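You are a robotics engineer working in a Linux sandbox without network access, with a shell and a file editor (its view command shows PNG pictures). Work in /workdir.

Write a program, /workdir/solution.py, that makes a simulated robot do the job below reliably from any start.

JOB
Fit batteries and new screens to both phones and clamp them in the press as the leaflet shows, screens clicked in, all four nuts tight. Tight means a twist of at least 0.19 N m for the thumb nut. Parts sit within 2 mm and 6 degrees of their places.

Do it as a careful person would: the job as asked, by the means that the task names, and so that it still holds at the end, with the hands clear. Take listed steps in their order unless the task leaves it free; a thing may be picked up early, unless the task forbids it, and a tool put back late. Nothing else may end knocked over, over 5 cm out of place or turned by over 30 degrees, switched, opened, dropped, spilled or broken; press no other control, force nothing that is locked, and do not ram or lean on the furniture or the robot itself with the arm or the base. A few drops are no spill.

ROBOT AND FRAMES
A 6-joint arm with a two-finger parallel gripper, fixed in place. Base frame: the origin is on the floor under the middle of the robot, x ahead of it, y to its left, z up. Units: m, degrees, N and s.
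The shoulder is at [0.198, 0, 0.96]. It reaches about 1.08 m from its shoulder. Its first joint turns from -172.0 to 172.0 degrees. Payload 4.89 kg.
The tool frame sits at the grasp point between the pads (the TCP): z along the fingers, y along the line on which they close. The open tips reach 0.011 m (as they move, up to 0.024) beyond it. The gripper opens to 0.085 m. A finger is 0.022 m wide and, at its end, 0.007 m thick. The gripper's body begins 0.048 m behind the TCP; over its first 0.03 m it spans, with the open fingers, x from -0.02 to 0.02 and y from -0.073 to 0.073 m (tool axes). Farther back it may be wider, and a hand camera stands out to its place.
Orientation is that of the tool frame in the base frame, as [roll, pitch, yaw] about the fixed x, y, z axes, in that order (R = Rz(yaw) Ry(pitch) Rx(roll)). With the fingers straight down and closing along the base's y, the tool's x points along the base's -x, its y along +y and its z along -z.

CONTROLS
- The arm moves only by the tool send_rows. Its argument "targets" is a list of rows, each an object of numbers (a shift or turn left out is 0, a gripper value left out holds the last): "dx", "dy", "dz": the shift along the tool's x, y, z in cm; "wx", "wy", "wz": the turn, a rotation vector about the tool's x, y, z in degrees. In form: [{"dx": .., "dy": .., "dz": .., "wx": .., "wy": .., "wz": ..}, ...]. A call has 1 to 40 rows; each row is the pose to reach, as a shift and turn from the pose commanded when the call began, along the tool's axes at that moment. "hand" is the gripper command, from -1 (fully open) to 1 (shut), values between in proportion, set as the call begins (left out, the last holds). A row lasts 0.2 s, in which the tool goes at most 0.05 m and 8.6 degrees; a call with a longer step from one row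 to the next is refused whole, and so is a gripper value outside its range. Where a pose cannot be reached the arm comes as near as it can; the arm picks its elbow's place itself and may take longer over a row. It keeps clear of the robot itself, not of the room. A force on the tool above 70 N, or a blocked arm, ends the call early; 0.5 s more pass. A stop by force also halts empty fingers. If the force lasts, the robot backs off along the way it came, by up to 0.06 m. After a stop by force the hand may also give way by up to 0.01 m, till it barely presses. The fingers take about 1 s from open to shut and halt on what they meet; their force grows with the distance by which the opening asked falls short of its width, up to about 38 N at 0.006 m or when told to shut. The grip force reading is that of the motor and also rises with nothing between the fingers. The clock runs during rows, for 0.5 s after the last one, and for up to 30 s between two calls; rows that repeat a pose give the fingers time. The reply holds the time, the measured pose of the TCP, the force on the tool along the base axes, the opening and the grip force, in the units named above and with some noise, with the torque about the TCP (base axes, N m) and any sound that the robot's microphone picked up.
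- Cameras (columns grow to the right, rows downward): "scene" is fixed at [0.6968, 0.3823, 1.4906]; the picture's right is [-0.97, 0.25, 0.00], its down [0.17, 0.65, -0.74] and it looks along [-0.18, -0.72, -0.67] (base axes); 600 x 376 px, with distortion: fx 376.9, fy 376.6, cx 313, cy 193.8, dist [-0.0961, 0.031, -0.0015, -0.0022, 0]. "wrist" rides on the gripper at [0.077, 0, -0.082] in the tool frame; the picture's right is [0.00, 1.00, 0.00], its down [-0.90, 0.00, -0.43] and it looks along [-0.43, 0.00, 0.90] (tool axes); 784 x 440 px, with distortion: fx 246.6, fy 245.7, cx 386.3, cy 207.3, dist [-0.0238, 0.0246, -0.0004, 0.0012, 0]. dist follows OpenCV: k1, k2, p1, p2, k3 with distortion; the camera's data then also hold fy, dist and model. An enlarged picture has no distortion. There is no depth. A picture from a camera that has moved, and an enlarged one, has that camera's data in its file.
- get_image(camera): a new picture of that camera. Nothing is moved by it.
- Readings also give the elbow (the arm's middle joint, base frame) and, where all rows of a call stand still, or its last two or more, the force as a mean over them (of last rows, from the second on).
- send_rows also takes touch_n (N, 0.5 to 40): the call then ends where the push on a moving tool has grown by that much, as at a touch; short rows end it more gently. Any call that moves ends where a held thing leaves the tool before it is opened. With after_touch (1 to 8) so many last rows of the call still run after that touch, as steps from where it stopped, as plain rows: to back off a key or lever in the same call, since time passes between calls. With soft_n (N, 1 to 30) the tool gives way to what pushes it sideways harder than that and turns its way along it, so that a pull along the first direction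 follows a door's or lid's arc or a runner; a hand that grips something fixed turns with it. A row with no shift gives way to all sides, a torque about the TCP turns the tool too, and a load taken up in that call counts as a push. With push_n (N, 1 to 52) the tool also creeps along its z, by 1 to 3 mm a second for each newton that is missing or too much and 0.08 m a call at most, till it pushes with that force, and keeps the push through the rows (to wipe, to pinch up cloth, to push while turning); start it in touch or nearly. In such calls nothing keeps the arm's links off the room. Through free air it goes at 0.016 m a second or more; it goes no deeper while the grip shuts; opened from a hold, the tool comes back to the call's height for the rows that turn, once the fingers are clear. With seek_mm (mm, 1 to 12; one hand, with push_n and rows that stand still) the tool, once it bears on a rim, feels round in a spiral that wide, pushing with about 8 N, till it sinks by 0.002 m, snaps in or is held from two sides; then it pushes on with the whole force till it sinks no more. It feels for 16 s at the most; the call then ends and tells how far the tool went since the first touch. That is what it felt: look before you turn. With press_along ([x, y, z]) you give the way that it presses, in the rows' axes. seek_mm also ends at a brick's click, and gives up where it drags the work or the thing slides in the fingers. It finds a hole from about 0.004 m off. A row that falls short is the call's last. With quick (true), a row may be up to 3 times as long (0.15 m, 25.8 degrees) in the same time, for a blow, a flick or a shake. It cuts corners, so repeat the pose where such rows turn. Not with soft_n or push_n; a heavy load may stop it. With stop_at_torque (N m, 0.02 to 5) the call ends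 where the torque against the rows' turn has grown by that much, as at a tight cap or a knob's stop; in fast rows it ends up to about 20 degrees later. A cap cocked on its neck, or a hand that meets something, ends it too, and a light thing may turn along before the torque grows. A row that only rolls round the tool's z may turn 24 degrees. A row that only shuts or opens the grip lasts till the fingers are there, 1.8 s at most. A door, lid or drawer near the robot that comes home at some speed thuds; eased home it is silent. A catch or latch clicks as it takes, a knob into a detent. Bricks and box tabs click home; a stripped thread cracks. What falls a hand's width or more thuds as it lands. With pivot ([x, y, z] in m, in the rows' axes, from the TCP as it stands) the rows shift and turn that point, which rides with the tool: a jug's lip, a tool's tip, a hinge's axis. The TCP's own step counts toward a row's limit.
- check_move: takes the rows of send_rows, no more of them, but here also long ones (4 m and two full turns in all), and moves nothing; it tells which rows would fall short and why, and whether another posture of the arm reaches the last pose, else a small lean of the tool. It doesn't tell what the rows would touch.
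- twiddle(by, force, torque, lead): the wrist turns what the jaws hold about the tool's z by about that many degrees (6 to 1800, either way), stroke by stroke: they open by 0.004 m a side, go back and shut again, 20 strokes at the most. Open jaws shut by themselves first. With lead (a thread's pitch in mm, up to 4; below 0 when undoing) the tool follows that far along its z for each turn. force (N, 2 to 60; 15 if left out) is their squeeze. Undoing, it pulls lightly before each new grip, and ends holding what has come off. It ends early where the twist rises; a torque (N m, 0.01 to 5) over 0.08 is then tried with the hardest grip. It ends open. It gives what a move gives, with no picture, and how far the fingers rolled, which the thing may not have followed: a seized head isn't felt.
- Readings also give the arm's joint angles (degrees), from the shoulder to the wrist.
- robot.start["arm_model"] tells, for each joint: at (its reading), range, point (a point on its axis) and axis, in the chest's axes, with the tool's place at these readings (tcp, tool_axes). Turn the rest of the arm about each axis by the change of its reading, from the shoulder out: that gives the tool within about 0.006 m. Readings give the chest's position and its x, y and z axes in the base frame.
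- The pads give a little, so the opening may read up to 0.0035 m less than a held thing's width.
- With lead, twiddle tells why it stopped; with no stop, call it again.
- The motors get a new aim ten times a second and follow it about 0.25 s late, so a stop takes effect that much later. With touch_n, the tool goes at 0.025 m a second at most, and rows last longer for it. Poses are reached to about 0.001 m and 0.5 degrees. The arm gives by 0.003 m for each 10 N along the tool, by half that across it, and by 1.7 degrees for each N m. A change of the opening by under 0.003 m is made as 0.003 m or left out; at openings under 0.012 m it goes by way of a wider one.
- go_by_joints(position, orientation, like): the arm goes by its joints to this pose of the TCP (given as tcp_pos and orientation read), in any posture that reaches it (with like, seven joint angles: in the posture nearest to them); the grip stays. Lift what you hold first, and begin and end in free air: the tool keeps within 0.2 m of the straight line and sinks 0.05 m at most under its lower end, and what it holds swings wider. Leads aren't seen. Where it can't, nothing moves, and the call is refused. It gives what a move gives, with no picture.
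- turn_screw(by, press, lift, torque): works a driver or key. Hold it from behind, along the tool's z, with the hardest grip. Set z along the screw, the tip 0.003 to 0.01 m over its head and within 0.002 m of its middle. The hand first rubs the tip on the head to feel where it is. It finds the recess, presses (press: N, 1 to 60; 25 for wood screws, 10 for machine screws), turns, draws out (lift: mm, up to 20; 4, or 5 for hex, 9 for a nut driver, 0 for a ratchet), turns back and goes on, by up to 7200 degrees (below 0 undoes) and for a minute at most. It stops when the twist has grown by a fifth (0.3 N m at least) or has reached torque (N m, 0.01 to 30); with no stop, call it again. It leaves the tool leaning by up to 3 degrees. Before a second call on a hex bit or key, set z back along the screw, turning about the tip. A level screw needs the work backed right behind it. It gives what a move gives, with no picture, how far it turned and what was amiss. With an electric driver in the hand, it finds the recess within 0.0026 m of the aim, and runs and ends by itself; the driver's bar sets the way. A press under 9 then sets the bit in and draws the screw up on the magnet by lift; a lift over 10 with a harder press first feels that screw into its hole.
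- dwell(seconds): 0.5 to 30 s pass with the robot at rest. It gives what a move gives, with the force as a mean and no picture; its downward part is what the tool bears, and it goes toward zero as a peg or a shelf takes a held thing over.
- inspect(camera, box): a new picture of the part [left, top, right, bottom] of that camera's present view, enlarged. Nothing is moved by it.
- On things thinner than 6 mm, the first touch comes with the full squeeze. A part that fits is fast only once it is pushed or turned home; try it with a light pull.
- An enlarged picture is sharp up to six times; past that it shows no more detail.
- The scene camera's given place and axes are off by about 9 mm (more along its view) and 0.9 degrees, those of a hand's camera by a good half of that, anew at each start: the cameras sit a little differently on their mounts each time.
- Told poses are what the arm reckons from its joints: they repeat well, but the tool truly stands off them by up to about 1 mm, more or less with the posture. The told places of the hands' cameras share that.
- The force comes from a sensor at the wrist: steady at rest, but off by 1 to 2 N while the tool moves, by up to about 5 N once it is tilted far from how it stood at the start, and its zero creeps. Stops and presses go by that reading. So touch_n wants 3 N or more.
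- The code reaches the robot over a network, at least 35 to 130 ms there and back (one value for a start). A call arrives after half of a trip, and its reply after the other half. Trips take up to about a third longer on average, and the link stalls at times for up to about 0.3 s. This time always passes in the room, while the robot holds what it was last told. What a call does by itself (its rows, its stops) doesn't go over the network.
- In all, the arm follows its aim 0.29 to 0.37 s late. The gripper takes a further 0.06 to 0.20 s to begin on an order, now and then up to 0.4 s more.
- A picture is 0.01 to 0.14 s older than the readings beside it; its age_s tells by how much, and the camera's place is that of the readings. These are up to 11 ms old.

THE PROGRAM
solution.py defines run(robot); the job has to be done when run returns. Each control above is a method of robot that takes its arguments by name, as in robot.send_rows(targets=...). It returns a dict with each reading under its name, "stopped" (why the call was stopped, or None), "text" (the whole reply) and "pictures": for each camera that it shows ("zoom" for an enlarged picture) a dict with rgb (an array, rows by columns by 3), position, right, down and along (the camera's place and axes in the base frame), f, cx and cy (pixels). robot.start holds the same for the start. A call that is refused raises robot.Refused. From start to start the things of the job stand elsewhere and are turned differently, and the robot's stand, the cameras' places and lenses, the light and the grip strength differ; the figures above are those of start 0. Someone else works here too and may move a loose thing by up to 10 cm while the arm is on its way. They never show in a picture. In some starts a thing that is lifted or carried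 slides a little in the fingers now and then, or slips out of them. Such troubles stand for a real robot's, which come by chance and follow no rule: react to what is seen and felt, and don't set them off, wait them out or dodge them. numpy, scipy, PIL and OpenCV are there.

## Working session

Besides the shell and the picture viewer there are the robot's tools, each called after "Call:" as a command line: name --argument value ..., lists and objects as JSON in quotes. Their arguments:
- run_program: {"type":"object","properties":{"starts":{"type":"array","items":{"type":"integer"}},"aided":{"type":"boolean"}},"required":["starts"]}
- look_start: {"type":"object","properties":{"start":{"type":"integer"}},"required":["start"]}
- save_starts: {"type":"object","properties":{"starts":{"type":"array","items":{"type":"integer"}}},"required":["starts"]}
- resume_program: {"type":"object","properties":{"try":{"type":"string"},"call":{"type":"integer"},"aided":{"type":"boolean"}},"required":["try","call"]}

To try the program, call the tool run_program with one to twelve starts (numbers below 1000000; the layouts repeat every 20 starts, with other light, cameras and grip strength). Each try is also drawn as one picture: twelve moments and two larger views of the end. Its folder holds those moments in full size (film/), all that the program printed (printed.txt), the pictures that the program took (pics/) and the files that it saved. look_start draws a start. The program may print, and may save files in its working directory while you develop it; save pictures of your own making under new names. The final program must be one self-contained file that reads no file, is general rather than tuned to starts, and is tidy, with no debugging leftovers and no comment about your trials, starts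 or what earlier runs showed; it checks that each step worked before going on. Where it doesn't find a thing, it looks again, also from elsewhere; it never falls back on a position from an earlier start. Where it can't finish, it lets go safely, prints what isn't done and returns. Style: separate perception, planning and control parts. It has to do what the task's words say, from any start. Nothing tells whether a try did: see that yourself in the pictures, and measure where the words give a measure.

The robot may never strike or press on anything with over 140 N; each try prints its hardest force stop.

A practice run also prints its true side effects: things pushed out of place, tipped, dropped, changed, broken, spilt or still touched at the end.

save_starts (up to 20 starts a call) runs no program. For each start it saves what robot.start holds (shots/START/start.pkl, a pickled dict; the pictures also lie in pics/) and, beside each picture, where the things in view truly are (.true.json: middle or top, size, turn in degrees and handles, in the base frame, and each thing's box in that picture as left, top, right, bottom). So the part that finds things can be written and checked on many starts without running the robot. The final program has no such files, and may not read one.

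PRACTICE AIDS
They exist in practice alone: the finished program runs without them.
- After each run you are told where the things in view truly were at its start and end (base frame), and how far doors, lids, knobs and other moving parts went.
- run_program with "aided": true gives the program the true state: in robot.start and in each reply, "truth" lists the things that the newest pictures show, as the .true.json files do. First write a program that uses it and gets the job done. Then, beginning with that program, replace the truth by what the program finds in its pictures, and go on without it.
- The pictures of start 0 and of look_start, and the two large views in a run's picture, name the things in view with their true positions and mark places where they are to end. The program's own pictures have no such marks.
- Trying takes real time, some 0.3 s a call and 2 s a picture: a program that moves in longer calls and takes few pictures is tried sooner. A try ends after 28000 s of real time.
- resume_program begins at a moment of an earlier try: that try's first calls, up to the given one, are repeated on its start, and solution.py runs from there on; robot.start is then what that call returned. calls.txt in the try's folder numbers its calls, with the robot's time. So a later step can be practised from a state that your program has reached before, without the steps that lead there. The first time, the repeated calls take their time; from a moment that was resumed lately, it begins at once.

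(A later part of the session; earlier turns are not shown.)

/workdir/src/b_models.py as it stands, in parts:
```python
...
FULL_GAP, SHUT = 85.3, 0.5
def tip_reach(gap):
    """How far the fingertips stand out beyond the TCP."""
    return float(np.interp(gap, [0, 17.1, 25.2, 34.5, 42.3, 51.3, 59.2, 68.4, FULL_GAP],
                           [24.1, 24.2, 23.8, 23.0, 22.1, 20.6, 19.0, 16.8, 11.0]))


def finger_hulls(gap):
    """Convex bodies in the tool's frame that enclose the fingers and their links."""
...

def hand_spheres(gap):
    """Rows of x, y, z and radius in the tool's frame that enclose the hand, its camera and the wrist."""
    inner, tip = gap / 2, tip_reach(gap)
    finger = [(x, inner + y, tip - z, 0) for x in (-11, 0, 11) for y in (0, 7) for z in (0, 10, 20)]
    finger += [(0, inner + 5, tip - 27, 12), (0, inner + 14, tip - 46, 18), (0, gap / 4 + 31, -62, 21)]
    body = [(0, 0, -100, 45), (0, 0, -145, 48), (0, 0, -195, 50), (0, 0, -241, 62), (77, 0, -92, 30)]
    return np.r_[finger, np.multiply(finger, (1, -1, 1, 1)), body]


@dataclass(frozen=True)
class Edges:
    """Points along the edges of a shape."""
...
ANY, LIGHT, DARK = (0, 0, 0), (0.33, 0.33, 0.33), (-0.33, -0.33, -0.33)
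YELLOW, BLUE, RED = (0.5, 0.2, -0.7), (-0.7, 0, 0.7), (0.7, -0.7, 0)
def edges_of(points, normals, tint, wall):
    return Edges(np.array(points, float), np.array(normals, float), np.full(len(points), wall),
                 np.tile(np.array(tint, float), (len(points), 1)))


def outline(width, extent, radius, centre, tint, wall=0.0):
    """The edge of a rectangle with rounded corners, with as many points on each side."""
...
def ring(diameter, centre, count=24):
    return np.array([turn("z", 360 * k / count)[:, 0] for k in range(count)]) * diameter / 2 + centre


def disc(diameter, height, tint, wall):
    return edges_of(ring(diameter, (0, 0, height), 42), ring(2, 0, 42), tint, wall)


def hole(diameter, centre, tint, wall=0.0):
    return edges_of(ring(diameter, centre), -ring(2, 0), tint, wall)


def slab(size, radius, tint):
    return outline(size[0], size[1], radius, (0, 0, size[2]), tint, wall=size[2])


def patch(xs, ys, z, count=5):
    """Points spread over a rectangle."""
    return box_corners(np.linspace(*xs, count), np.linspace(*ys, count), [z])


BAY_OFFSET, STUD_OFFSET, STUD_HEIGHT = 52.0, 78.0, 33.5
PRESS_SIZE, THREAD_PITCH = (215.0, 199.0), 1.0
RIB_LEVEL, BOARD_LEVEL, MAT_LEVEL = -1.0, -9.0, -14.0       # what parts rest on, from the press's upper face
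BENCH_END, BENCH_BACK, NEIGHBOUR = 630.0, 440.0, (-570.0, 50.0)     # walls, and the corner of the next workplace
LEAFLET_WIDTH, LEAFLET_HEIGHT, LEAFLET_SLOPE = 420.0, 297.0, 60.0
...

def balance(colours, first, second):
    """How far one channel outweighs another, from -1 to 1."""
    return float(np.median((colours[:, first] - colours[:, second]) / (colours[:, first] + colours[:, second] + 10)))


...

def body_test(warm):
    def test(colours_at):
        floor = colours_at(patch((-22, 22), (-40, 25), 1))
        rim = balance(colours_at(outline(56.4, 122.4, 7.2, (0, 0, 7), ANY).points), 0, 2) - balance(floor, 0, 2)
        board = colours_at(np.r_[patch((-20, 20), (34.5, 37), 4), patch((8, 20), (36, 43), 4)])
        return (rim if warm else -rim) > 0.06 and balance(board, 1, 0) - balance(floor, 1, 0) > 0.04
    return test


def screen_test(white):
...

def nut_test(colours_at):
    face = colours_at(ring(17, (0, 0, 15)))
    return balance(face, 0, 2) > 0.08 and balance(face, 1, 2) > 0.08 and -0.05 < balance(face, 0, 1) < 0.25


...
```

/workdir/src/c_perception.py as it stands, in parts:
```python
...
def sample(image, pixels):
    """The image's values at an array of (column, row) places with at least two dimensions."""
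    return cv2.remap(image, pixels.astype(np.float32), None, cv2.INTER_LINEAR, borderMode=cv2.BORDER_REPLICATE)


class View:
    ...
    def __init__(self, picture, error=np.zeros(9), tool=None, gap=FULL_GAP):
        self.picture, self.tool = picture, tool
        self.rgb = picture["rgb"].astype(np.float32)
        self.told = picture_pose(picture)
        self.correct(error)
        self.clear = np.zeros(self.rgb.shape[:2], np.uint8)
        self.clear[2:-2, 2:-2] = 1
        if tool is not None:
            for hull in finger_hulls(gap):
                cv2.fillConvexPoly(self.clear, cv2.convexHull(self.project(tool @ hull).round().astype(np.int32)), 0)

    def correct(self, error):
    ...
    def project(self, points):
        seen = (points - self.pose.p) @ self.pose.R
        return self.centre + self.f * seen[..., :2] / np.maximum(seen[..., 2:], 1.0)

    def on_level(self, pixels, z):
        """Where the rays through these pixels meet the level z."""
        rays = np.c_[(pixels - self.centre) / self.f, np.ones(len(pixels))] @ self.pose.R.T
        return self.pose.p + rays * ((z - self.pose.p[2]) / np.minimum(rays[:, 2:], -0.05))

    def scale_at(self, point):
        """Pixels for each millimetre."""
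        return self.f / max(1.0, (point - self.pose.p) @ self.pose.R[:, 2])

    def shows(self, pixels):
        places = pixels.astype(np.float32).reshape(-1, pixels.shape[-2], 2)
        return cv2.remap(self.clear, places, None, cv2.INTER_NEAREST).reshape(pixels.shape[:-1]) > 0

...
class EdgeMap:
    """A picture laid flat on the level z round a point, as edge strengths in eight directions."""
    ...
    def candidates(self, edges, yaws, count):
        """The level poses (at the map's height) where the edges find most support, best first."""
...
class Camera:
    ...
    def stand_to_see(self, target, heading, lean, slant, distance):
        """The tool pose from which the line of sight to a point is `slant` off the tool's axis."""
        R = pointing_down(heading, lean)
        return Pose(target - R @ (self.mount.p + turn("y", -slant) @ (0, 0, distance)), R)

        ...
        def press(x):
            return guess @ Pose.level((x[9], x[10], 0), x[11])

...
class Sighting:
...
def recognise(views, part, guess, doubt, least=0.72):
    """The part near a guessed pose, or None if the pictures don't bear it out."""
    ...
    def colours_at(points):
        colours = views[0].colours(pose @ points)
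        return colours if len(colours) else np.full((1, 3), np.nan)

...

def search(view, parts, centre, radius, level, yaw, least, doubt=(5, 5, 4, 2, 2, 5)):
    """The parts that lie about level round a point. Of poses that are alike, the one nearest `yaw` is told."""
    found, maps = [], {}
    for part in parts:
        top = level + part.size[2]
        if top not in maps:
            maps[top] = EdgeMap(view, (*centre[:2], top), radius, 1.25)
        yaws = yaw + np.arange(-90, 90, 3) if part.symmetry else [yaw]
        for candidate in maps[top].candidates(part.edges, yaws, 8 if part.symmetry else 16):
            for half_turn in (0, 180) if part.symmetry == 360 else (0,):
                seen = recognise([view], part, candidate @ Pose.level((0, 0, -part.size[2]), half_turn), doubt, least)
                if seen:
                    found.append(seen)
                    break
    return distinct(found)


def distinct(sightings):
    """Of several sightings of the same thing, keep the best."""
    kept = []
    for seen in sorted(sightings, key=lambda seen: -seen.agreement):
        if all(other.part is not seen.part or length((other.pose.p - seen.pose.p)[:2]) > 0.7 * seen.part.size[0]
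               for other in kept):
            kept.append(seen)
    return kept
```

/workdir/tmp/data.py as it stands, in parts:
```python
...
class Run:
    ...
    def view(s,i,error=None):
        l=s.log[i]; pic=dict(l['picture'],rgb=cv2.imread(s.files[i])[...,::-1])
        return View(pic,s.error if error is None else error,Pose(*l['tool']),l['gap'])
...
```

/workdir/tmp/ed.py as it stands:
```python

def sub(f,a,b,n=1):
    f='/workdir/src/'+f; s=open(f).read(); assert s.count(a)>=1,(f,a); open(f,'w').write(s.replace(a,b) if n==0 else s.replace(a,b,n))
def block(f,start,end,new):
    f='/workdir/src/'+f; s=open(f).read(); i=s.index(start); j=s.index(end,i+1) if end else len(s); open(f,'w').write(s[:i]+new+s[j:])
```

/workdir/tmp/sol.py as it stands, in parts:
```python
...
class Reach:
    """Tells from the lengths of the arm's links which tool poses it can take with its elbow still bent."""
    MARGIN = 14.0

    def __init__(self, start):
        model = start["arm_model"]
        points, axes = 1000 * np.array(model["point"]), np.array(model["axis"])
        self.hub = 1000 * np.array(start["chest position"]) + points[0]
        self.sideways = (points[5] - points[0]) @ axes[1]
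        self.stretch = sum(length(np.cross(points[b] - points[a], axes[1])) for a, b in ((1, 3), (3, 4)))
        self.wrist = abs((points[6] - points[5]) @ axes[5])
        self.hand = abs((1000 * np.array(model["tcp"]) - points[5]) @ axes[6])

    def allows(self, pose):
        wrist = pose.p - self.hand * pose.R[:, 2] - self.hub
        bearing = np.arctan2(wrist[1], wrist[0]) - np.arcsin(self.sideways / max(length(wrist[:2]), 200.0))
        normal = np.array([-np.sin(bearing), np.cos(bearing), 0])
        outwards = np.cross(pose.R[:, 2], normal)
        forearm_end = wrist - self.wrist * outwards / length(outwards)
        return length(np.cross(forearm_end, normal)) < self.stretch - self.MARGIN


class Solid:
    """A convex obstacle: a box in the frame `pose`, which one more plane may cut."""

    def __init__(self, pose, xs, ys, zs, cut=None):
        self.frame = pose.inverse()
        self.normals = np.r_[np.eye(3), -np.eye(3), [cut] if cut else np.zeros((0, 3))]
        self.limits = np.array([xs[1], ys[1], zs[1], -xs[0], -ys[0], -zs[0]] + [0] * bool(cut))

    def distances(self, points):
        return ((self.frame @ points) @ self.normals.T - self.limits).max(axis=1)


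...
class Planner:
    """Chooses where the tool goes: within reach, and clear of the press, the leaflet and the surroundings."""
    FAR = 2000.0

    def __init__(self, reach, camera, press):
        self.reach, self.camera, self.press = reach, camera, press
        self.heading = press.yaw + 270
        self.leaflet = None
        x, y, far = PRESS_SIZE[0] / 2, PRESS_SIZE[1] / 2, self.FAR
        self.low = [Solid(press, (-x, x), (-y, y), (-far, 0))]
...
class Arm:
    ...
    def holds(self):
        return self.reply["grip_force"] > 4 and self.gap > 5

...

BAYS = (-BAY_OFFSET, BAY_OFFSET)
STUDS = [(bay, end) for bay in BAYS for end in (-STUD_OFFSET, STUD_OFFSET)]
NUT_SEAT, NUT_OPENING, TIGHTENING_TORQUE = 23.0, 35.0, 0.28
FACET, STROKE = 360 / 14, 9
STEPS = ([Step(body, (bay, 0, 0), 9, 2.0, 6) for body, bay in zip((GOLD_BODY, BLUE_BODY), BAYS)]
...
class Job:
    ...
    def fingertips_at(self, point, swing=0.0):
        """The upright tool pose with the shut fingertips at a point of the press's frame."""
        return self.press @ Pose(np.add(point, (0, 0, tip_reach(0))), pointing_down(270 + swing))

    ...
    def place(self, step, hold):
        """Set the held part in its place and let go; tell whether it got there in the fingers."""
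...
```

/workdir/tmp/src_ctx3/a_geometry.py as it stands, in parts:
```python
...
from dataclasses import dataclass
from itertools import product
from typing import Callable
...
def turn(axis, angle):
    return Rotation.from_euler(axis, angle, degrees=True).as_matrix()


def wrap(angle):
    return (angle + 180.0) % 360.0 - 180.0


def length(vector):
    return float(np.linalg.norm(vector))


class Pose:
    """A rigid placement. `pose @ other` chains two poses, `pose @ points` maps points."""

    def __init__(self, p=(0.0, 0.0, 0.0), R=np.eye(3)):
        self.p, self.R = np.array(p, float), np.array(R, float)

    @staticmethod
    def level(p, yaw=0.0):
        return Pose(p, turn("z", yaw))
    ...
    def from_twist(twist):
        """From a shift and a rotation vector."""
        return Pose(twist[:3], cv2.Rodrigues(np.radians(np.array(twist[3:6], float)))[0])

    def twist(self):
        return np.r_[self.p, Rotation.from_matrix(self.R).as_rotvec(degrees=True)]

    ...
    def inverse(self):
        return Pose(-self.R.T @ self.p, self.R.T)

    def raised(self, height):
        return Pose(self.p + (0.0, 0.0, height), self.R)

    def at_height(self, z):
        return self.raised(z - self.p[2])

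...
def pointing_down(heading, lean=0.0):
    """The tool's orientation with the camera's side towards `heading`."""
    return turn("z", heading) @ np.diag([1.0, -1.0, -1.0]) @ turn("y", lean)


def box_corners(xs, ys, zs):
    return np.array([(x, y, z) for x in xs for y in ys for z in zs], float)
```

```bash
cd /workdir && cp -r src tmp/src_022 && python - <<'E'
import sys; sys.path.insert(0,'tmp')
from ed import *
sub('a_geometry.py','from itertools import product','from itertools import product, takewhile')
sub('a_geometry.py','''    def at_height(self, z):''','''    def shifted(self, shift):
        return Pose(self.p + shift, self.R)

    def at_height(self, z):''')
sub('a_geometry.py','''        return Pose(self.p + (0.0, 0.0, height), self.R)''','''        return self.shifted((0.0, 0.0, height))''')
sub('a_geometry.py','''class Pose:''','''def unit(vector):
    return np.asarray(vector, float) / max(length(vector), 1e-9)


class Pose:''')
M='b_models.py'
block(M,'def hand_spheres','@dataclass(frozen=True)\nclass Edges','''def finger_points(gap):
    """Points in the tool's frame on the ends and the backs of the fingers."""
    profile = [(0.7, 0), (4, 0), (7, 0), (9, 10), (14, 22), (21, 33)]
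    return np.array([(x, side * (gap / 2 + out), tip_reach(gap) - up)
                     for x in np.linspace(-11, 11, 7) for side in (-1, 1) for out, up in profile])


def hand_spheres(gap):
    """Rows of x, y, z and radius in the tool's frame that enclose the hand above its fingers, and the wrist."""
    links = [(0, side * y, z, radius) for side in (-1, 1)
             for y, z, radius in ((gap / 2 + 14, tip_reach(gap) - 46, 18), (gap / 4 + 31, -62, 21))]
    return np.array(links + [(0, 0, -100, 45), (0, 0, -145, 48), (0, 0, -195, 50), (0, 0, -241, 62), (77, 0, -92, 30)])


''')
sub(M,'''def slab(size''','''def barrel(diameter, ends, height, count):
    """A cylinder that lies along y, as it shows from above: its sides, and the upper arcs of both ends."""
    points = [(side * diameter / 2, y, height) for side in (-1, 1) for y in np.linspace(*ends, count + 2)[1:-1]]
    normals = [(side, 0, 0) for side in (-1, 1) for _ in range(count)]
    for end, angle in product(ends, np.linspace(-40, 40, count + 2)):
        points.append(turn("y", angle) @ (0, end, diameter / 2) + (0, 0, height))
        normals.append((0, np.sign(end - np.mean(ends)), 0))
    return edges_of(points, normals, ANY, 0.0)


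def slab(size''')
sub(M,'''PRESS_SIZE, THREAD_PITCH = (215.0, 199.0), 1.0''','''BAYS = (-BAY_OFFSET, BAY_OFFSET)
STUDS = [(bay, end) for bay in BAYS for end in (-STUD_OFFSET, STUD_OFFSET)]
PRESS_SIZE, THREAD_PITCH = (215.0, 199.0), 1.0
GUIDES = (((29.4, 32.4), (38, 52), (0, 6)), ((7, 21), (62.4, 65.4), (0, 6)))        # in each quarter of a bay''')
sub(M,'''BENCH_END, BENCH_BACK, NEIGHBOUR = 630.0, 440.0, (-570.0, 50.0)     # walls, and the corner of the next workplace''','''BENCH_FRONT, BENCH_BACK, BENCH_END = -245.0, 440.0, 630.0
NEIGHBOUR = (-570.0, 50.0)      # the corner of the next workplace''')
block(M,'def balance','def body_test','''def excess(colours, first, second):
    """How far one channel outweighs another in each colour, from -1 to 1."""
    return (colours[..., first] - colours[..., second]) / (colours[..., first] + colours[..., second] + 10)


def balance(colours, first, second):
    return float(np.median(excess(colours, first, second)))


def brightness(colours):
    return float(np.median(colours.mean(axis=1))) + 5


def is_grey(colours):
    """Grey things take on some of the green of the mat."""
    return abs(balance(colours, 0, 2)) < 0.2 and -0.3 < balance(colours, 0, 1) < 0.17


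''')
block(M,'def nut_test',None,'''def brass_test(points):
    def test(colours_at):
        face = colours_at(points)
        return balance(face, 0, 2) > 0.08 and balance(face, 1, 2) > 0.08 and -0.15 < balance(face, 0, 1) < 0.25
    return test


@dataclass(frozen=True, eq=False)
class Part:
    name: str
    size: tuple             # width between the fingers, length and height
    edges: Edges
    test: Callable          # tells the part, and which way round it lies, by its colours
    symmetry: int           # the turn after which it is the same again; 0 for a round part
    tips: float             # the height of the fingertips over its underside in a full grasp
    squeeze: float = 4.0    # by how much the opening asked falls short of its width

    @property
    def is_slab(self):
        return self.size[1] > 2 * self.size[0]

    def corners(self, margin=0.0):
        x, y = self.size[0] / 2 + margin, self.size[1] / 2 + margin
        return box_corners((-x, x), (-y, y), (0, self.size[2]))


BODY_SIZE, SCREEN_SIZE, BATTERY_SIZE = (58, 124, 7), (58, 124, 2), (34, 72, 4)
PAD_SIZE, PLATE_SIZE, NUT_SIZE = (54, 118, 5), (56, 180, 8), (25.6, 25.6, 15)
GOLD_BODY = Part("gold phone body", BODY_SIZE, slab(BODY_SIZE, 8, YELLOW), body_test(True), 360, -3.0)
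BLUE_BODY = Part("blue phone body", BODY_SIZE, slab(BODY_SIZE, 8, BLUE), body_test(False), 360, -3.0)
BATTERY = Part("battery", BATTERY_SIZE, slab(BATTERY_SIZE, 1, ANY), battery_test, 180, -3.0)
WHITE_SCREEN = Part("white screen", SCREEN_SIZE, slab(SCREEN_SIZE, 8, ANY) + outline(51, 101.6, 0, (0, -2.5, 2), DARK),
                    screen_test(True), 360, -5.0)
BLACK_SCREEN = Part("black screen", SCREEN_SIZE, slab(SCREEN_SIZE, 8, ANY), screen_test(False), 360, -5.0)
PAD = Part("pad", PAD_SIZE, slab(PAD_SIZE, 6, RED), pad_test, 180, -4.0)
PLATE = Part("plate", PLATE_SIZE, slab(PLATE_SIZE, 6.5, ANY) + hole(7, (0, STUD_OFFSET, 8), ANY)
             + hole(7, (0, -STUD_OFFSET, 8), ANY), plate_test, 180, -4.0, squeeze=8.0)
WASHER = Part("washer", (18, 18, 2), disc(18, 2, ANY, 2) + hole(6.8, (0, 0, 2), ANY, 2), washer_test, 0, -5.0, squeeze=9.0)
NUT = Part("nut", NUT_SIZE, disc(25.6, 15, ANY, 11) + hole(6.6, (0, 0, 15), LIGHT),
           brass_test(ring(17, (0, 0, 15))), 0, 1.0, squeeze=8.0)
PARTS = (GOLD_BODY, BLUE_BODY, BATTERY, WHITE_SCREEN, BLACK_SCREEN, PAD, PLATE, WASHER, NUT)

# A nut that has fallen may show its collar, or lie on its side with the collar towards -y.
UPTURNED_NUT = Part("upturned nut", NUT_SIZE, disc(25.6, 11, ANY, 11) + hole(6.6, (0, 0, 15), LIGHT),
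                    brass_test(ring(20, (0, 0, 11))), 0, 0.5, squeeze=8.0)
LYING_NUT = Part("lying nut", (25.6, 19, 25), barrel(25.2, (-5.5, 5.5), 12.5, 9) + barrel(14, (-9.5, -5.5), 12.5, 4),
                 brass_test(patch((-8, 8), (-4, 4), 23)), 360, 7.0, squeeze=8.0)
SHAPES = {part: (part,) for part in PARTS} | {NUT: (NUT, UPTURNED_NUT, LYING_NUT)}


@dataclass(frozen=True)
class Step:
    """A part and where it goes: x, y and the height of its underside in the frame of the press."""
    part: Part
    place: tuple
    entry: float        # how high above its place it is lined up
    slack: float        # how far above its place it may be let go
    tolerance: float    # how far off its place it may lie

    def __str__(self):
        end = "" if self.part.is_slab else " at the back" if self.place[1] > 0 else " at the front"
        return f"{self.part.name}{end} in the {'gold' if self.place[0] < 0 else 'blue'} bay"

    @property
    def on_stud(self):
        return self.part in (PLATE, WASHER, NUT)

    @property
    def probe(self):
        """Where the fingertips can feel the part, and the height that they should find there."""
        x, y, z = self.place
        if self.part is WASHER:
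            y -= 15.5 * np.sign(y)
        return (x, y), z + (1.4 if self.part.size is BODY_SIZE else self.part.size[2])


STEPS = ([Step(body, (bay, 0, 0), 12, 12, 1.4) for body, bay in zip((GOLD_BODY, BLUE_BODY), BAYS)]
         + [Step(BATTERY, (bay, -9, 1.5), 11, 11, 1.4) for bay in BAYS]
         + [Step(screen, (bay, 0, 7.3), 9, 9, 1.1) for screen, bay in zip((WHITE_SCREEN, BLACK_SCREEN), BAYS)]
         + [Step(PAD, (bay, 0, 8.2), 8, 8, 1.2) for bay in BAYS]
         + [Step(PLATE, (bay, 0, 13.2), 24, 6.5, 1.6) for bay in BAYS]
         + [Step(WASHER, (*stud, 21.2), 17, 9.5, 1.6) for stud in STUDS]
         + [Step(NUT, (*stud, 29.1), 8, 2.4, 1.4) for stud in STUDS])
NUT_SEAT = 23.0                 # the height of the underside of a tight nut
FACET = 360 / 14                # of a nut's rim
TIGHTENING_TORQUE = 0.27        # N m


''')
P='c_perception.py'
sub(P,'''            for hull in finger_hulls(gap):
                cv2.fillConvexPoly(self.clear, cv2.convexHull(self.project(tool @ hull).round().astype(np.int32)), 0)
''','''            self.clear = self.without([tool @ hull for hull in finger_hulls(gap)])
''')
sub(P,'''    def shows(self, pixels):
        places = pixels.astype(np.float32).reshape(-1, pixels.shape[-2], 2)
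        return cv2.remap(self.clear, places,''','''    def without(self, hulls):
        """The mask of the clear pixels that these convex bodies don't cover."""
        mask = self.clear.copy()
        for hull in hulls:
            cv2.fillConvexPoly(mask, cv2.convexHull(self.project(hull).round().clip(-1e4, 1e4).astype(np.int32)), 0)
        return mask

    def shows(self, pixels, mask=None):
        places = pixels.astype(np.float32).reshape(-1, pixels.shape[-2], 2)
        return cv2.remap(self.clear if mask is None else mask, places,''')
block(P,'def search','def distinct','''def guesses(edge_map, part, yaw, count):
    """Level poses that the part may have, best first. Of poses that are alike, the one nearest `yaw` is told."""
    yaws = yaw + np.arange(-90, 90, 3) if part.symmetry else [yaw]
    return [pose @ Pose.level((0, 0, -part.size[2]), half_turn) for pose in edge_map.candidates(part.edges, yaws, count)
            for half_turn in ((0, 180) if part.symmetry == 360 else (0,))]


def search(view, parts, centre, radius, level, yaw):
    """The parts that lie about level round a point."""
    maps = {top: EdgeMap(view, (*centre[:2], top), radius, 1.25) for top in {level + part.size[2] for part in parts}}
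    found = [recognise([view], part, guess, (5, 5, 4, 2, 2, 5), least=0.55) for part in parts
             for guess in guesses(maps[level + part.size[2]], part, yaw, 8 if part.symmetry else 16)]
    return distinct(filter(None, found))


def study(views, shapes, centre, radius, levels, yaw, wanted):
    """The `wanted` part of one of these shapes that two views show best, level or leaning; None if they show none."""
    starts = [(part, guesses(EdgeMap(views[0], (*centre[:2], level + part.size[2]), radius, 1.25), part, yaw, 8))
              for part in shapes for level in levels]
    doubt, found = (6, 6, 12, 15, 15, 8), []
    for slope in (0, 15, 30, 45):
        for part, poses in starts:
            top, directions = Pose((0, 0, part.size[2])), range(0, 360, 90 if part.symmetry else 45) if slope else [0]
            for pose, direction in product(poses[:4] if slope else poses, directions):
                leaning = Pose.from_twist(np.r_[0, 0, 0, slope * turn("z", direction)[:, 0]])
                rough = recognise(views[:1], part, pose @ top @ leaning @ top.inverse(), doubt, least=0.5)
                seen = rough and recognise(views, part, rough.pose, doubt, least=0.66)
                if seen and wanted(seen):
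                    found.append(seen)
        if any(seen.agreement > 0.88 for seen in found):
            break
    return max(found, key=lambda seen: seen.agreement - 0.001 * seen.pose.tilt - 0.0005 * length(seen.pose.p - centre),
               default=None)


def brass_spots(view, level):
    """The places on a level where the view shows brass of about a nut's size."""
    colours = cv2.GaussianBlur(view.rgb, (0, 0), 1.0)
    brass = (excess(colours, 1, 2) > 0.33) & (excess(colours, 0, 2) > 0.3) & (excess(colours, 0, 1) < 0.22)
    _, _, stats, centres = cv2.connectedComponentsWithStats(cv2.morphologyEx(brass * view.clear, cv2.MORPH_CLOSE, None))
    spots = view.on_level(centres[1:], level)
    return [spot for spot, (_, _, width, height, area) in zip(spots, stats[1:])
            if area > 80 * view.scale_at(spot) ** 2 and max(width, height) < 45 * view.scale_at(spot)]


def ground_levels(view, press, places, hidden):
    """The level at a grid of places in the press's frame, from the colours of the boards and their ribs.

    Places that show neither, or are covered by one of the `hidden` convex bodies, get minus infinity.
    """
    mask = cv2.erode(view.without(hidden), None, iterations=2)
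    colours, levels = cv2.GaussianBlur(view.rgb, (0, 0), 1.0), np.full(places.shape[:2], -np.inf)
    for level, least_red, least_blue in ((BOARD_LEVEL, -0.1, -0.17), (RIB_LEVEL, 0.15, -0.1)):
        pixels = view.project(press @ (places + (0, 0, level)))
        seen = sample(colours, pixels)
        match = view.shows(pixels, mask) & (excess(seen, 0, 1) > least_red) & (excess(seen, 2, 1) > least_blue)
        levels[cv2.morphologyEx(match.astype(np.uint8), cv2.MORPH_OPEN, None) > 0] = level
    return levels


''')
E
cat > src/d_planning.py <<'E'
# ======================================================================================
# Planning
# ======================================================================================

class Reach:
    """Tells from the lengths of the arm's links which tool poses it can take with its elbow still bent."""
    MARGIN = 14.0

    def __init__(self, start):
        model = start["arm_model"]
        points, axes = 1000 * np.array(model["point"]), np.array(model["axis"])
        self.hub = 1000 * np.array(start["chest position"]) + points[0]
        self.sideways = (points[5] - points[0]) @ axes[1]
        self.stretch = sum(length(np.cross(points[b] - points[a], axes[1])) for a, b in ((1, 3), (3, 4)))
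        self.wrist = abs((points[6] - points[5]) @ axes[5])
        self.hand = abs((1000 * np.array(model["tcp"]) - points[5]) @ axes[6])

    def allows(self, pose):
        wrist = pose.p - self.hand * pose.R[:, 2] - self.hub
        bearing = np.arctan2(wrist[1], wrist[0]) - np.arcsin(self.sideways / max(length(wrist[:2]), 200.0))
        normal = np.array([-np.sin(bearing), np.cos(bearing), 0])
        forearm_end = wrist - self.wrist * unit(np.cross(pose.R[:, 2], normal))
        return length(np.cross(forearm_end, normal)) < self.stretch - self.MARGIN


class Solid:
    """A convex obstacle: a box in the frame `pose`, which one more plane may cut."""

    def __init__(self, pose, xs, ys, zs, cut=None):
        self.frame, self.corners = pose.inverse(), pose @ box_corners(xs, ys, zs)
        self.normals = np.r_[np.eye(3), -np.eye(3), [cut] if cut else np.zeros((0, 3))]
        self.limits = np.array([max(xs), max(ys), max(zs), -min(xs), -min(ys), -min(zs)] + [0] * bool(cut))

    @staticmethod
    def of(part, pose):
        x, y, z = part.corners()[-1]
        return Solid(pose, (-x, x), (-y, y), (0, z))

    def distances(self, points):
        return ((self.frame @ points) @ self.normals.T - self.limits).max(axis=1)


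def clearance(tool, spheres, solids):
    """The least distance of the solids from spheres (rows of x, y, z and radius) in the tool's frame."""
    centres = tool @ spheres[:, :3]
    return min((solid.distances(centres) - spheres[:, 3]).min() for solid in solids)


def whole_hand(gap, load=np.zeros((0, 3))):
    """Spheres for the hand with its fingers and the points of what it holds."""
    return np.r_[hand_spheres(gap), np.pad(np.r_[finger_points(gap), load], ((0, 0), (0, 1)))]


class Bench:
    """What is known of the things on the bench."""
    FAR = 2000.0

    def __init__(self, press):
        self.press, self.leaflet = press, None
        self.loose = []         # sightings of parts that are still to be fitted
        self.done = []          # steps

    @property
    def heading(self):
        """The tool's heading for work at the press."""
        return self.press.yaw + 270

    def seat(self, step):
        return self.press @ Pose(step.place)

    def fingertips_at(self, point, swing=0.0):
        """The upright tool pose with the shut fingertips at a point of the press's frame."""
        return self.press @ Pose(np.add(point, (0, 0, tip_reach(0))), pointing_down(270 + swing))

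    def is_loose(self, seen):
        """Whether a sighting is of something else than a part that is fitted, or drawn on the leaflet."""
        offsets = [self.seat(step).p - seen.pose.p for step in self.done if seen.part in SHAPES[step.part]]
        drawn = min(solid.distances(seen.pose.p[None])[0] for solid in self.tall_solids()) < -12
        return not drawn and all(length(offset[:2]) > 0.3 * seen.part.size[0] for offset in offsets)

    def note(self, sightings):
        self.loose = distinct(self.loose + [seen for seen in sightings if self.is_loose(seen)])

    def forget(self, part, point):
        self.loose = [seen for seen in self.loose
                      if seen.part is not part or length((seen.pose.p - point)[:2]) > 0.7 * part.size[0]]

    def low_solids(self):
        """The press, and the parts on and beside it."""
        x, y = PRESS_SIZE[0] / 2, PRESS_SIZE[1] / 2
        solids = [Solid(self.press, (-x, x), (-y, y), (MAT_LEVEL, 0))]
        solids += [Solid(self.press @ Pose((*stud, 0)), (-3, 3), (-3, 3), (0, STUD_HEIGHT)) for stud in STUDS]
        solids += [Solid(self.press @ Pose((bay, 0, 0)), np.multiply(xs, side), np.multiply(ys, end), zs)
                   for bay, side, end, (xs, ys, zs) in product(BAYS, (-1, 1), (-1, 1), GUIDES)]
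        solids += [Solid.of(step.part, self.seat(step)) for step in self.done]
        return solids + [Solid.of(seen.part, seen.pose) for seen in self.loose if seen.agreement > 0.85]

    def tall_solids(self):
        """The walls, the next workplace and the leaflet."""
        far, slope = self.FAR, np.radians(LEAFLET_SLOPE)
        solids = [Solid(self.press, (BENCH_END, far), (-far, far), (-far, far)),
                  Solid(self.press, (-far, far), (BENCH_BACK, far), (-far, far)),
                  Solid(self.press, (-far, NEIGHBOUR[0]), (NEIGHBOUR[1], far), (-far, 250))]
        if self.leaflet is not None:
            solids.append(Solid(self.leaflet, (-LEAFLET_WIDTH / 2 - 3, LEAFLET_WIDTH / 2 + 3), (-3, 300),
                                (-40, LEAFLET_HEIGHT * np.sin(slope) + 5), cut=(0, -np.sin(slope), np.cos(slope))))
        return solids


class Relief:
    """The height of everything round a part, apart from the part itself."""
    CELL, RADIUS = 1.0, 260.0

    def __init__(self, bench, seen, view):
        self.frame, solids = bench.press.inverse(), bench.low_solids()
        self.corner = (self.frame @ seen.pose.p - self.RADIUS) * (1, 1, 0)
        rows, columns = np.indices((int(2 * self.RADIUS / self.CELL),) * 2)
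        own = seen.pose @ seen.part.corners()
        levels = ground_levels(view, bench.press, self.corner + self.CELL * np.dstack([columns, rows, 0 * rows]),
                               [own] + [solid.corners for solid in solids])
        self.heights = np.maximum(levels + bench.press.p[2], min(bench.press.p[2] + MAT_LEVEL, own[:, 2].min()))
        for solid in solids:
            covered = cv2.fillConvexPoly(np.zeros(rows.shape, np.uint8), cv2.convexHull(self.cells(solid.corners)), 1) > 0
            self.heights[covered] = np.maximum(self.heights[covered], solid.corners[:, 2].max())

    def cells(self, points):
        return ((self.frame @ points - self.corner)[:, :2] / self.CELL).round().astype(np.int32)

    def depths(self, points):
        """How far each point lies under the surface."""
        columns, rows = self.cells(points).clip(0, len(self.heights) - 1).T
        return self.heights[rows, columns] - points[:, 2]


@dataclass
class Grasp:
    tool: Pose
    opening: float
    lean: float         # of the tool against the part
    way_in: np.ndarray  # the last stretch of the approach, from where the fingertips are still over the part


class Planner:
    """Chooses where the tool goes: within reach, and clear of the press, the leaflet and the surroundings."""
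    LEEWAY = 1.0                # how far the relief may be wrong
    OVERTURN = (55, -35)        # leans that are a quarter turn apart, with the camera still off the bench

    def __init__(self, reach, camera, bench):
        self.reach, self.camera, self.bench = reach, camera, bench
        self.failed = []        # tool poses of grasps that came to nothing

    def failures_at(self, seen):
        return sum(length((tool.p - seen.pose.p)[:2]) < seen.part.size[1] / 2 + 15 for tool in self.failed)

    def viewpoint(self, target, distance, swing, lean, slant):
        """A tool pose from which the camera sees the target: as asked for, or else as nearly so as can be."""
        tall, low, hand = self.bench.tall_solids(), self.bench.low_solids(), whole_hand(FULL_GAP)
        changes = product(range(-90, 91, 15), range(-45, 41, 5))
        for more_swing, more_lean in sorted(changes, key=lambda change: abs(change[0]) + 5 * abs(change[1])):
            tool = self.camera.stand_to_see(target, self.bench.heading + swing + more_swing, lean + more_lean, slant, distance)
            sight = np.linspace(target, (tool @ self.camera.mount).p, 12)[1:]
            if (abs(swing + more_swing) <= 90 and self.reach.allows(tool) and clearance(tool, hand, tall + low) > 12
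                    and min(solid.distances(sight).min() for solid in tall) > 5):
                return tool
        return None

    def grasp(self, seen, relief, overturn=False):
        """The best way to take a part, or to take it so that it can be given a quarter turn; None if there is none."""
        part, (width, extent, height) = seen.part, seen.part.size
        swings = range(-180, 180, 15) if part.symmetry == 0 else (0,) if part.is_slab else (0, 180)
        attitudes = product(swings, self.OVERTURN if overturn else range(-30, 31, 5))
        if overturn and part is LYING_NUT:
            attitudes = zip(swings, self.OVERTURN)
        elif part is WASHER and seen.pose.tilt > 0:
            attitudes = product(swings, range(-60, 61, 10))
        shifts = np.linspace(-1, 1, 9) * min(extent / 2 - 10, 52) if part.is_slab else (0, -3, 3, -6, 6)
        options = []
        for (swing, lean), shift, spare in product(attitudes, shifts, (12, 7, 4)):
            R = pointing_down(270 + swing, lean)
            tips = turn("z", swing) @ (0, shift, height / 2) + R[:, 2] * (height / 2 - part.tips)
            tool = seen.pose @ Pose(tips - R[:, 2] * tip_reach(width), R)
            off_heading = abs(wrap(tool.yaw - self.bench.heading))
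            cost = 0.02 * off_heading + 0.15 * (abs(lean) + tool.tilt) + 12 * abs(shift) / extent + 0.25 * (12 - spare)
            if off_heading < 125:
                options.append((cost, Grasp(tool, width + spare, lean, np.zeros(3))))
        best, least, solids = None, np.inf, (self.bench.low_solids(), self.bench.tall_solids())
        for cost, grasp in sorted(options, key=lambda option: option[0]):
            if cost >= least:
                break
            cost += self.fit_grasp(grasp, seen, relief, *solids)
            if cost < least:
                best, least = grasp, cost
        return best

    def fit_grasp(self, grasp, seen, relief, low, tall):
        """Raise a grasp until the fingers are free; return what is to be said against it, as a cost."""
        (width, _, height), across = seen.part.size, grasp.tool.R[:, 1]
        up = unit((0, 0, 1) - across * across[2])
        sweep = np.concatenate([finger_points(gap) for gap in (grasp.opening + 2, width + 3, width)])
        sweep[:, 0] *= 1.1
        lift = 0.0
        for _ in range(2):
            lift += max(0.0, relief.depths(grasp.tool.shifted(lift * up) @ sweep).max() - self.LEEWAY) / up[2]
        tool = grasp.tool = grasp.tool.shifted(lift * up)
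        along, _, depth = tool.inverse() @ (seen.pose @ (0, 0, height / 2))
        if depth - tip_reach(width) > 0.05 * height or (abs(along) > 9 and not seen.part.is_slab):
            return np.inf
        if not (self.reach.allows(tool) and self.reach.allows(tool.raised(90))):
            return np.inf
        near = clearance(tool, hand_spheres(grasp.opening), low)
        far = clearance(tool, whole_hand(grasp.opening), tall)
        if min(near, far) < 2:
            return np.inf
        grasp.way_in = up * (((seen.pose @ seen.part.edges.points) @ up).max() - ((tool @ sweep) @ up).min() + 4)
        tried = sum(length((tool.inverse() @ failed).twist()) < 9 for failed in self.failed)
        return 0.8 * lift + 0.5 * max(0, 6 - near) + 0.7 * max(0, 15 - far) + 10 * tried

    def drag(self, seen, relief):
        """The shift that is likely to free a slab for the fingers."""
        pose, (width, extent, _) = seen.pose, seen.part.size
        if pose.tilt > 4:
            return -14 * unit(pose.R[:, 2] * (1, 1, 0))
        underside = pose @ patch((3 - width / 2, width / 2 - 3), (3 - extent / 2, extent / 2 - 3), 0, 24)
        beside = pose @ np.concatenate([patch((side * (width / 2 + 3), side * (width / 2 + 14)), (-25, 25), 0, 8)
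                                        for side in (-1, 1)])

        def is_free(shift):
            on_bench = (self.bench.press.inverse() @ (pose.p + shift))[1] > BENCH_FRONT + 60
            return on_bench and relief.depths(underside + shift).max() < 2.5

        directions = [turn("z", self.bench.press.yaw + angle)[:, 0] for angle in range(0, 360, 15)]
        shifts = [shift for direction in directions for shift in takewhile(is_free, np.outer(range(4, 170, 4), direction))]
        return min(shifts, key=lambda shift: np.mean(relief.depths(beside + shift) > 2.5) + 0.001 * length(shift), default=None)

    def parking(self, centre, lean):
        """A tool pose with this lean that holds a point of the tool's frame just over a free spot of the mat."""
        solids, best, most = self.bench.low_solids(), None, 3.0
        room = np.r_[hand_spheres(40), [(*centre, 40)]]
        for x, swing in product((0, -40, 40, -80, 80), (-90, 90)):
            R = pointing_down(self.bench.heading + swing, lean)
            tool = Pose(self.bench.press @ (x, -170, MAT_LEVEL + 13) - R @ centre, R)
            free = min(clearance(tool, room, solids), 25) - 0.02 * abs(x)
            if self.reach.allows(tool) and free > most:
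                best, most = tool, free
        return best

    def route(self, start, goal):
        """Poses that lead from start to goal, over all that is on the press and round the front of the leaflet."""
        bench = self.bench
        height = bench.press.p[2] + tip_reach(0) + (56 if any(step.part is NUT for step in bench.done) else 44)

        def way_out(pose):
            poses = [pose.at_height(max(pose.p[2], height))]
            if bench.leaflet is not None:
                depth = (bench.leaflet.inverse() @ pose.p)[1] + 70 - 0.55 * (poses[0].p[2] - height)
                if depth > 0:
                    poses.append(poses[0].shifted(-depth * bench.leaflet.R[:, 1]))
            return poses

        if length((goal.p - start.p)[:2]) < 6 and length((start.inverse() @ goal).twist()[3:]) < 6:
            return [goal]
        height += 25 * (max(start.tilt, goal.tilt) > 20)
        out, back = way_out(start), way_out(goal)[::-1]
        if abs(wrap(start.yaw - bench.heading) - wrap(goal.yaw - bench.heading)) > 140:
            out.append(Pose((out[-1].p + back[0].p) / 2, pointing_down(bench.heading)))
        return without_repeats([start] + out + back + [goal])

    def low_route(self, start, goal, gap, load):
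        """A route that stays low until the hand or its load (points in the tool's frame) meets with something."""
        hand, solids = whole_hand(gap, load), self.bench.low_solids() + self.bench.tall_solids()
        lowest = ((start @ hand[:, :3])[:, 2] - hand[:, 3]).min()
        poses = [start.raised(max(0.0, self.bench.press.p[2] + 13 - lowest))]
        for corner in self.route(start, goal):
            way = [Pose(point, start.R) for point in np.linspace(poses[-1].p, corner.at_height(poses[-1].p[2]).p, 50)]
            free = list(takewhile(lambda pose: clearance(pose, hand, solids) > 5, way))
            poses += free[-1:]
            if len(free) < len(way):
                break
        return without_repeats([start] + poses + self.route(poses[-1], goal))


def without_repeats(poses):
    """The poses that follow the first, less those that repeat the one before."""
    return [b for a, b in zip(poses, poses[1:]) if length((a.inverse() @ b).twist()) > 0.5]


E
```

```text
(no output)
```

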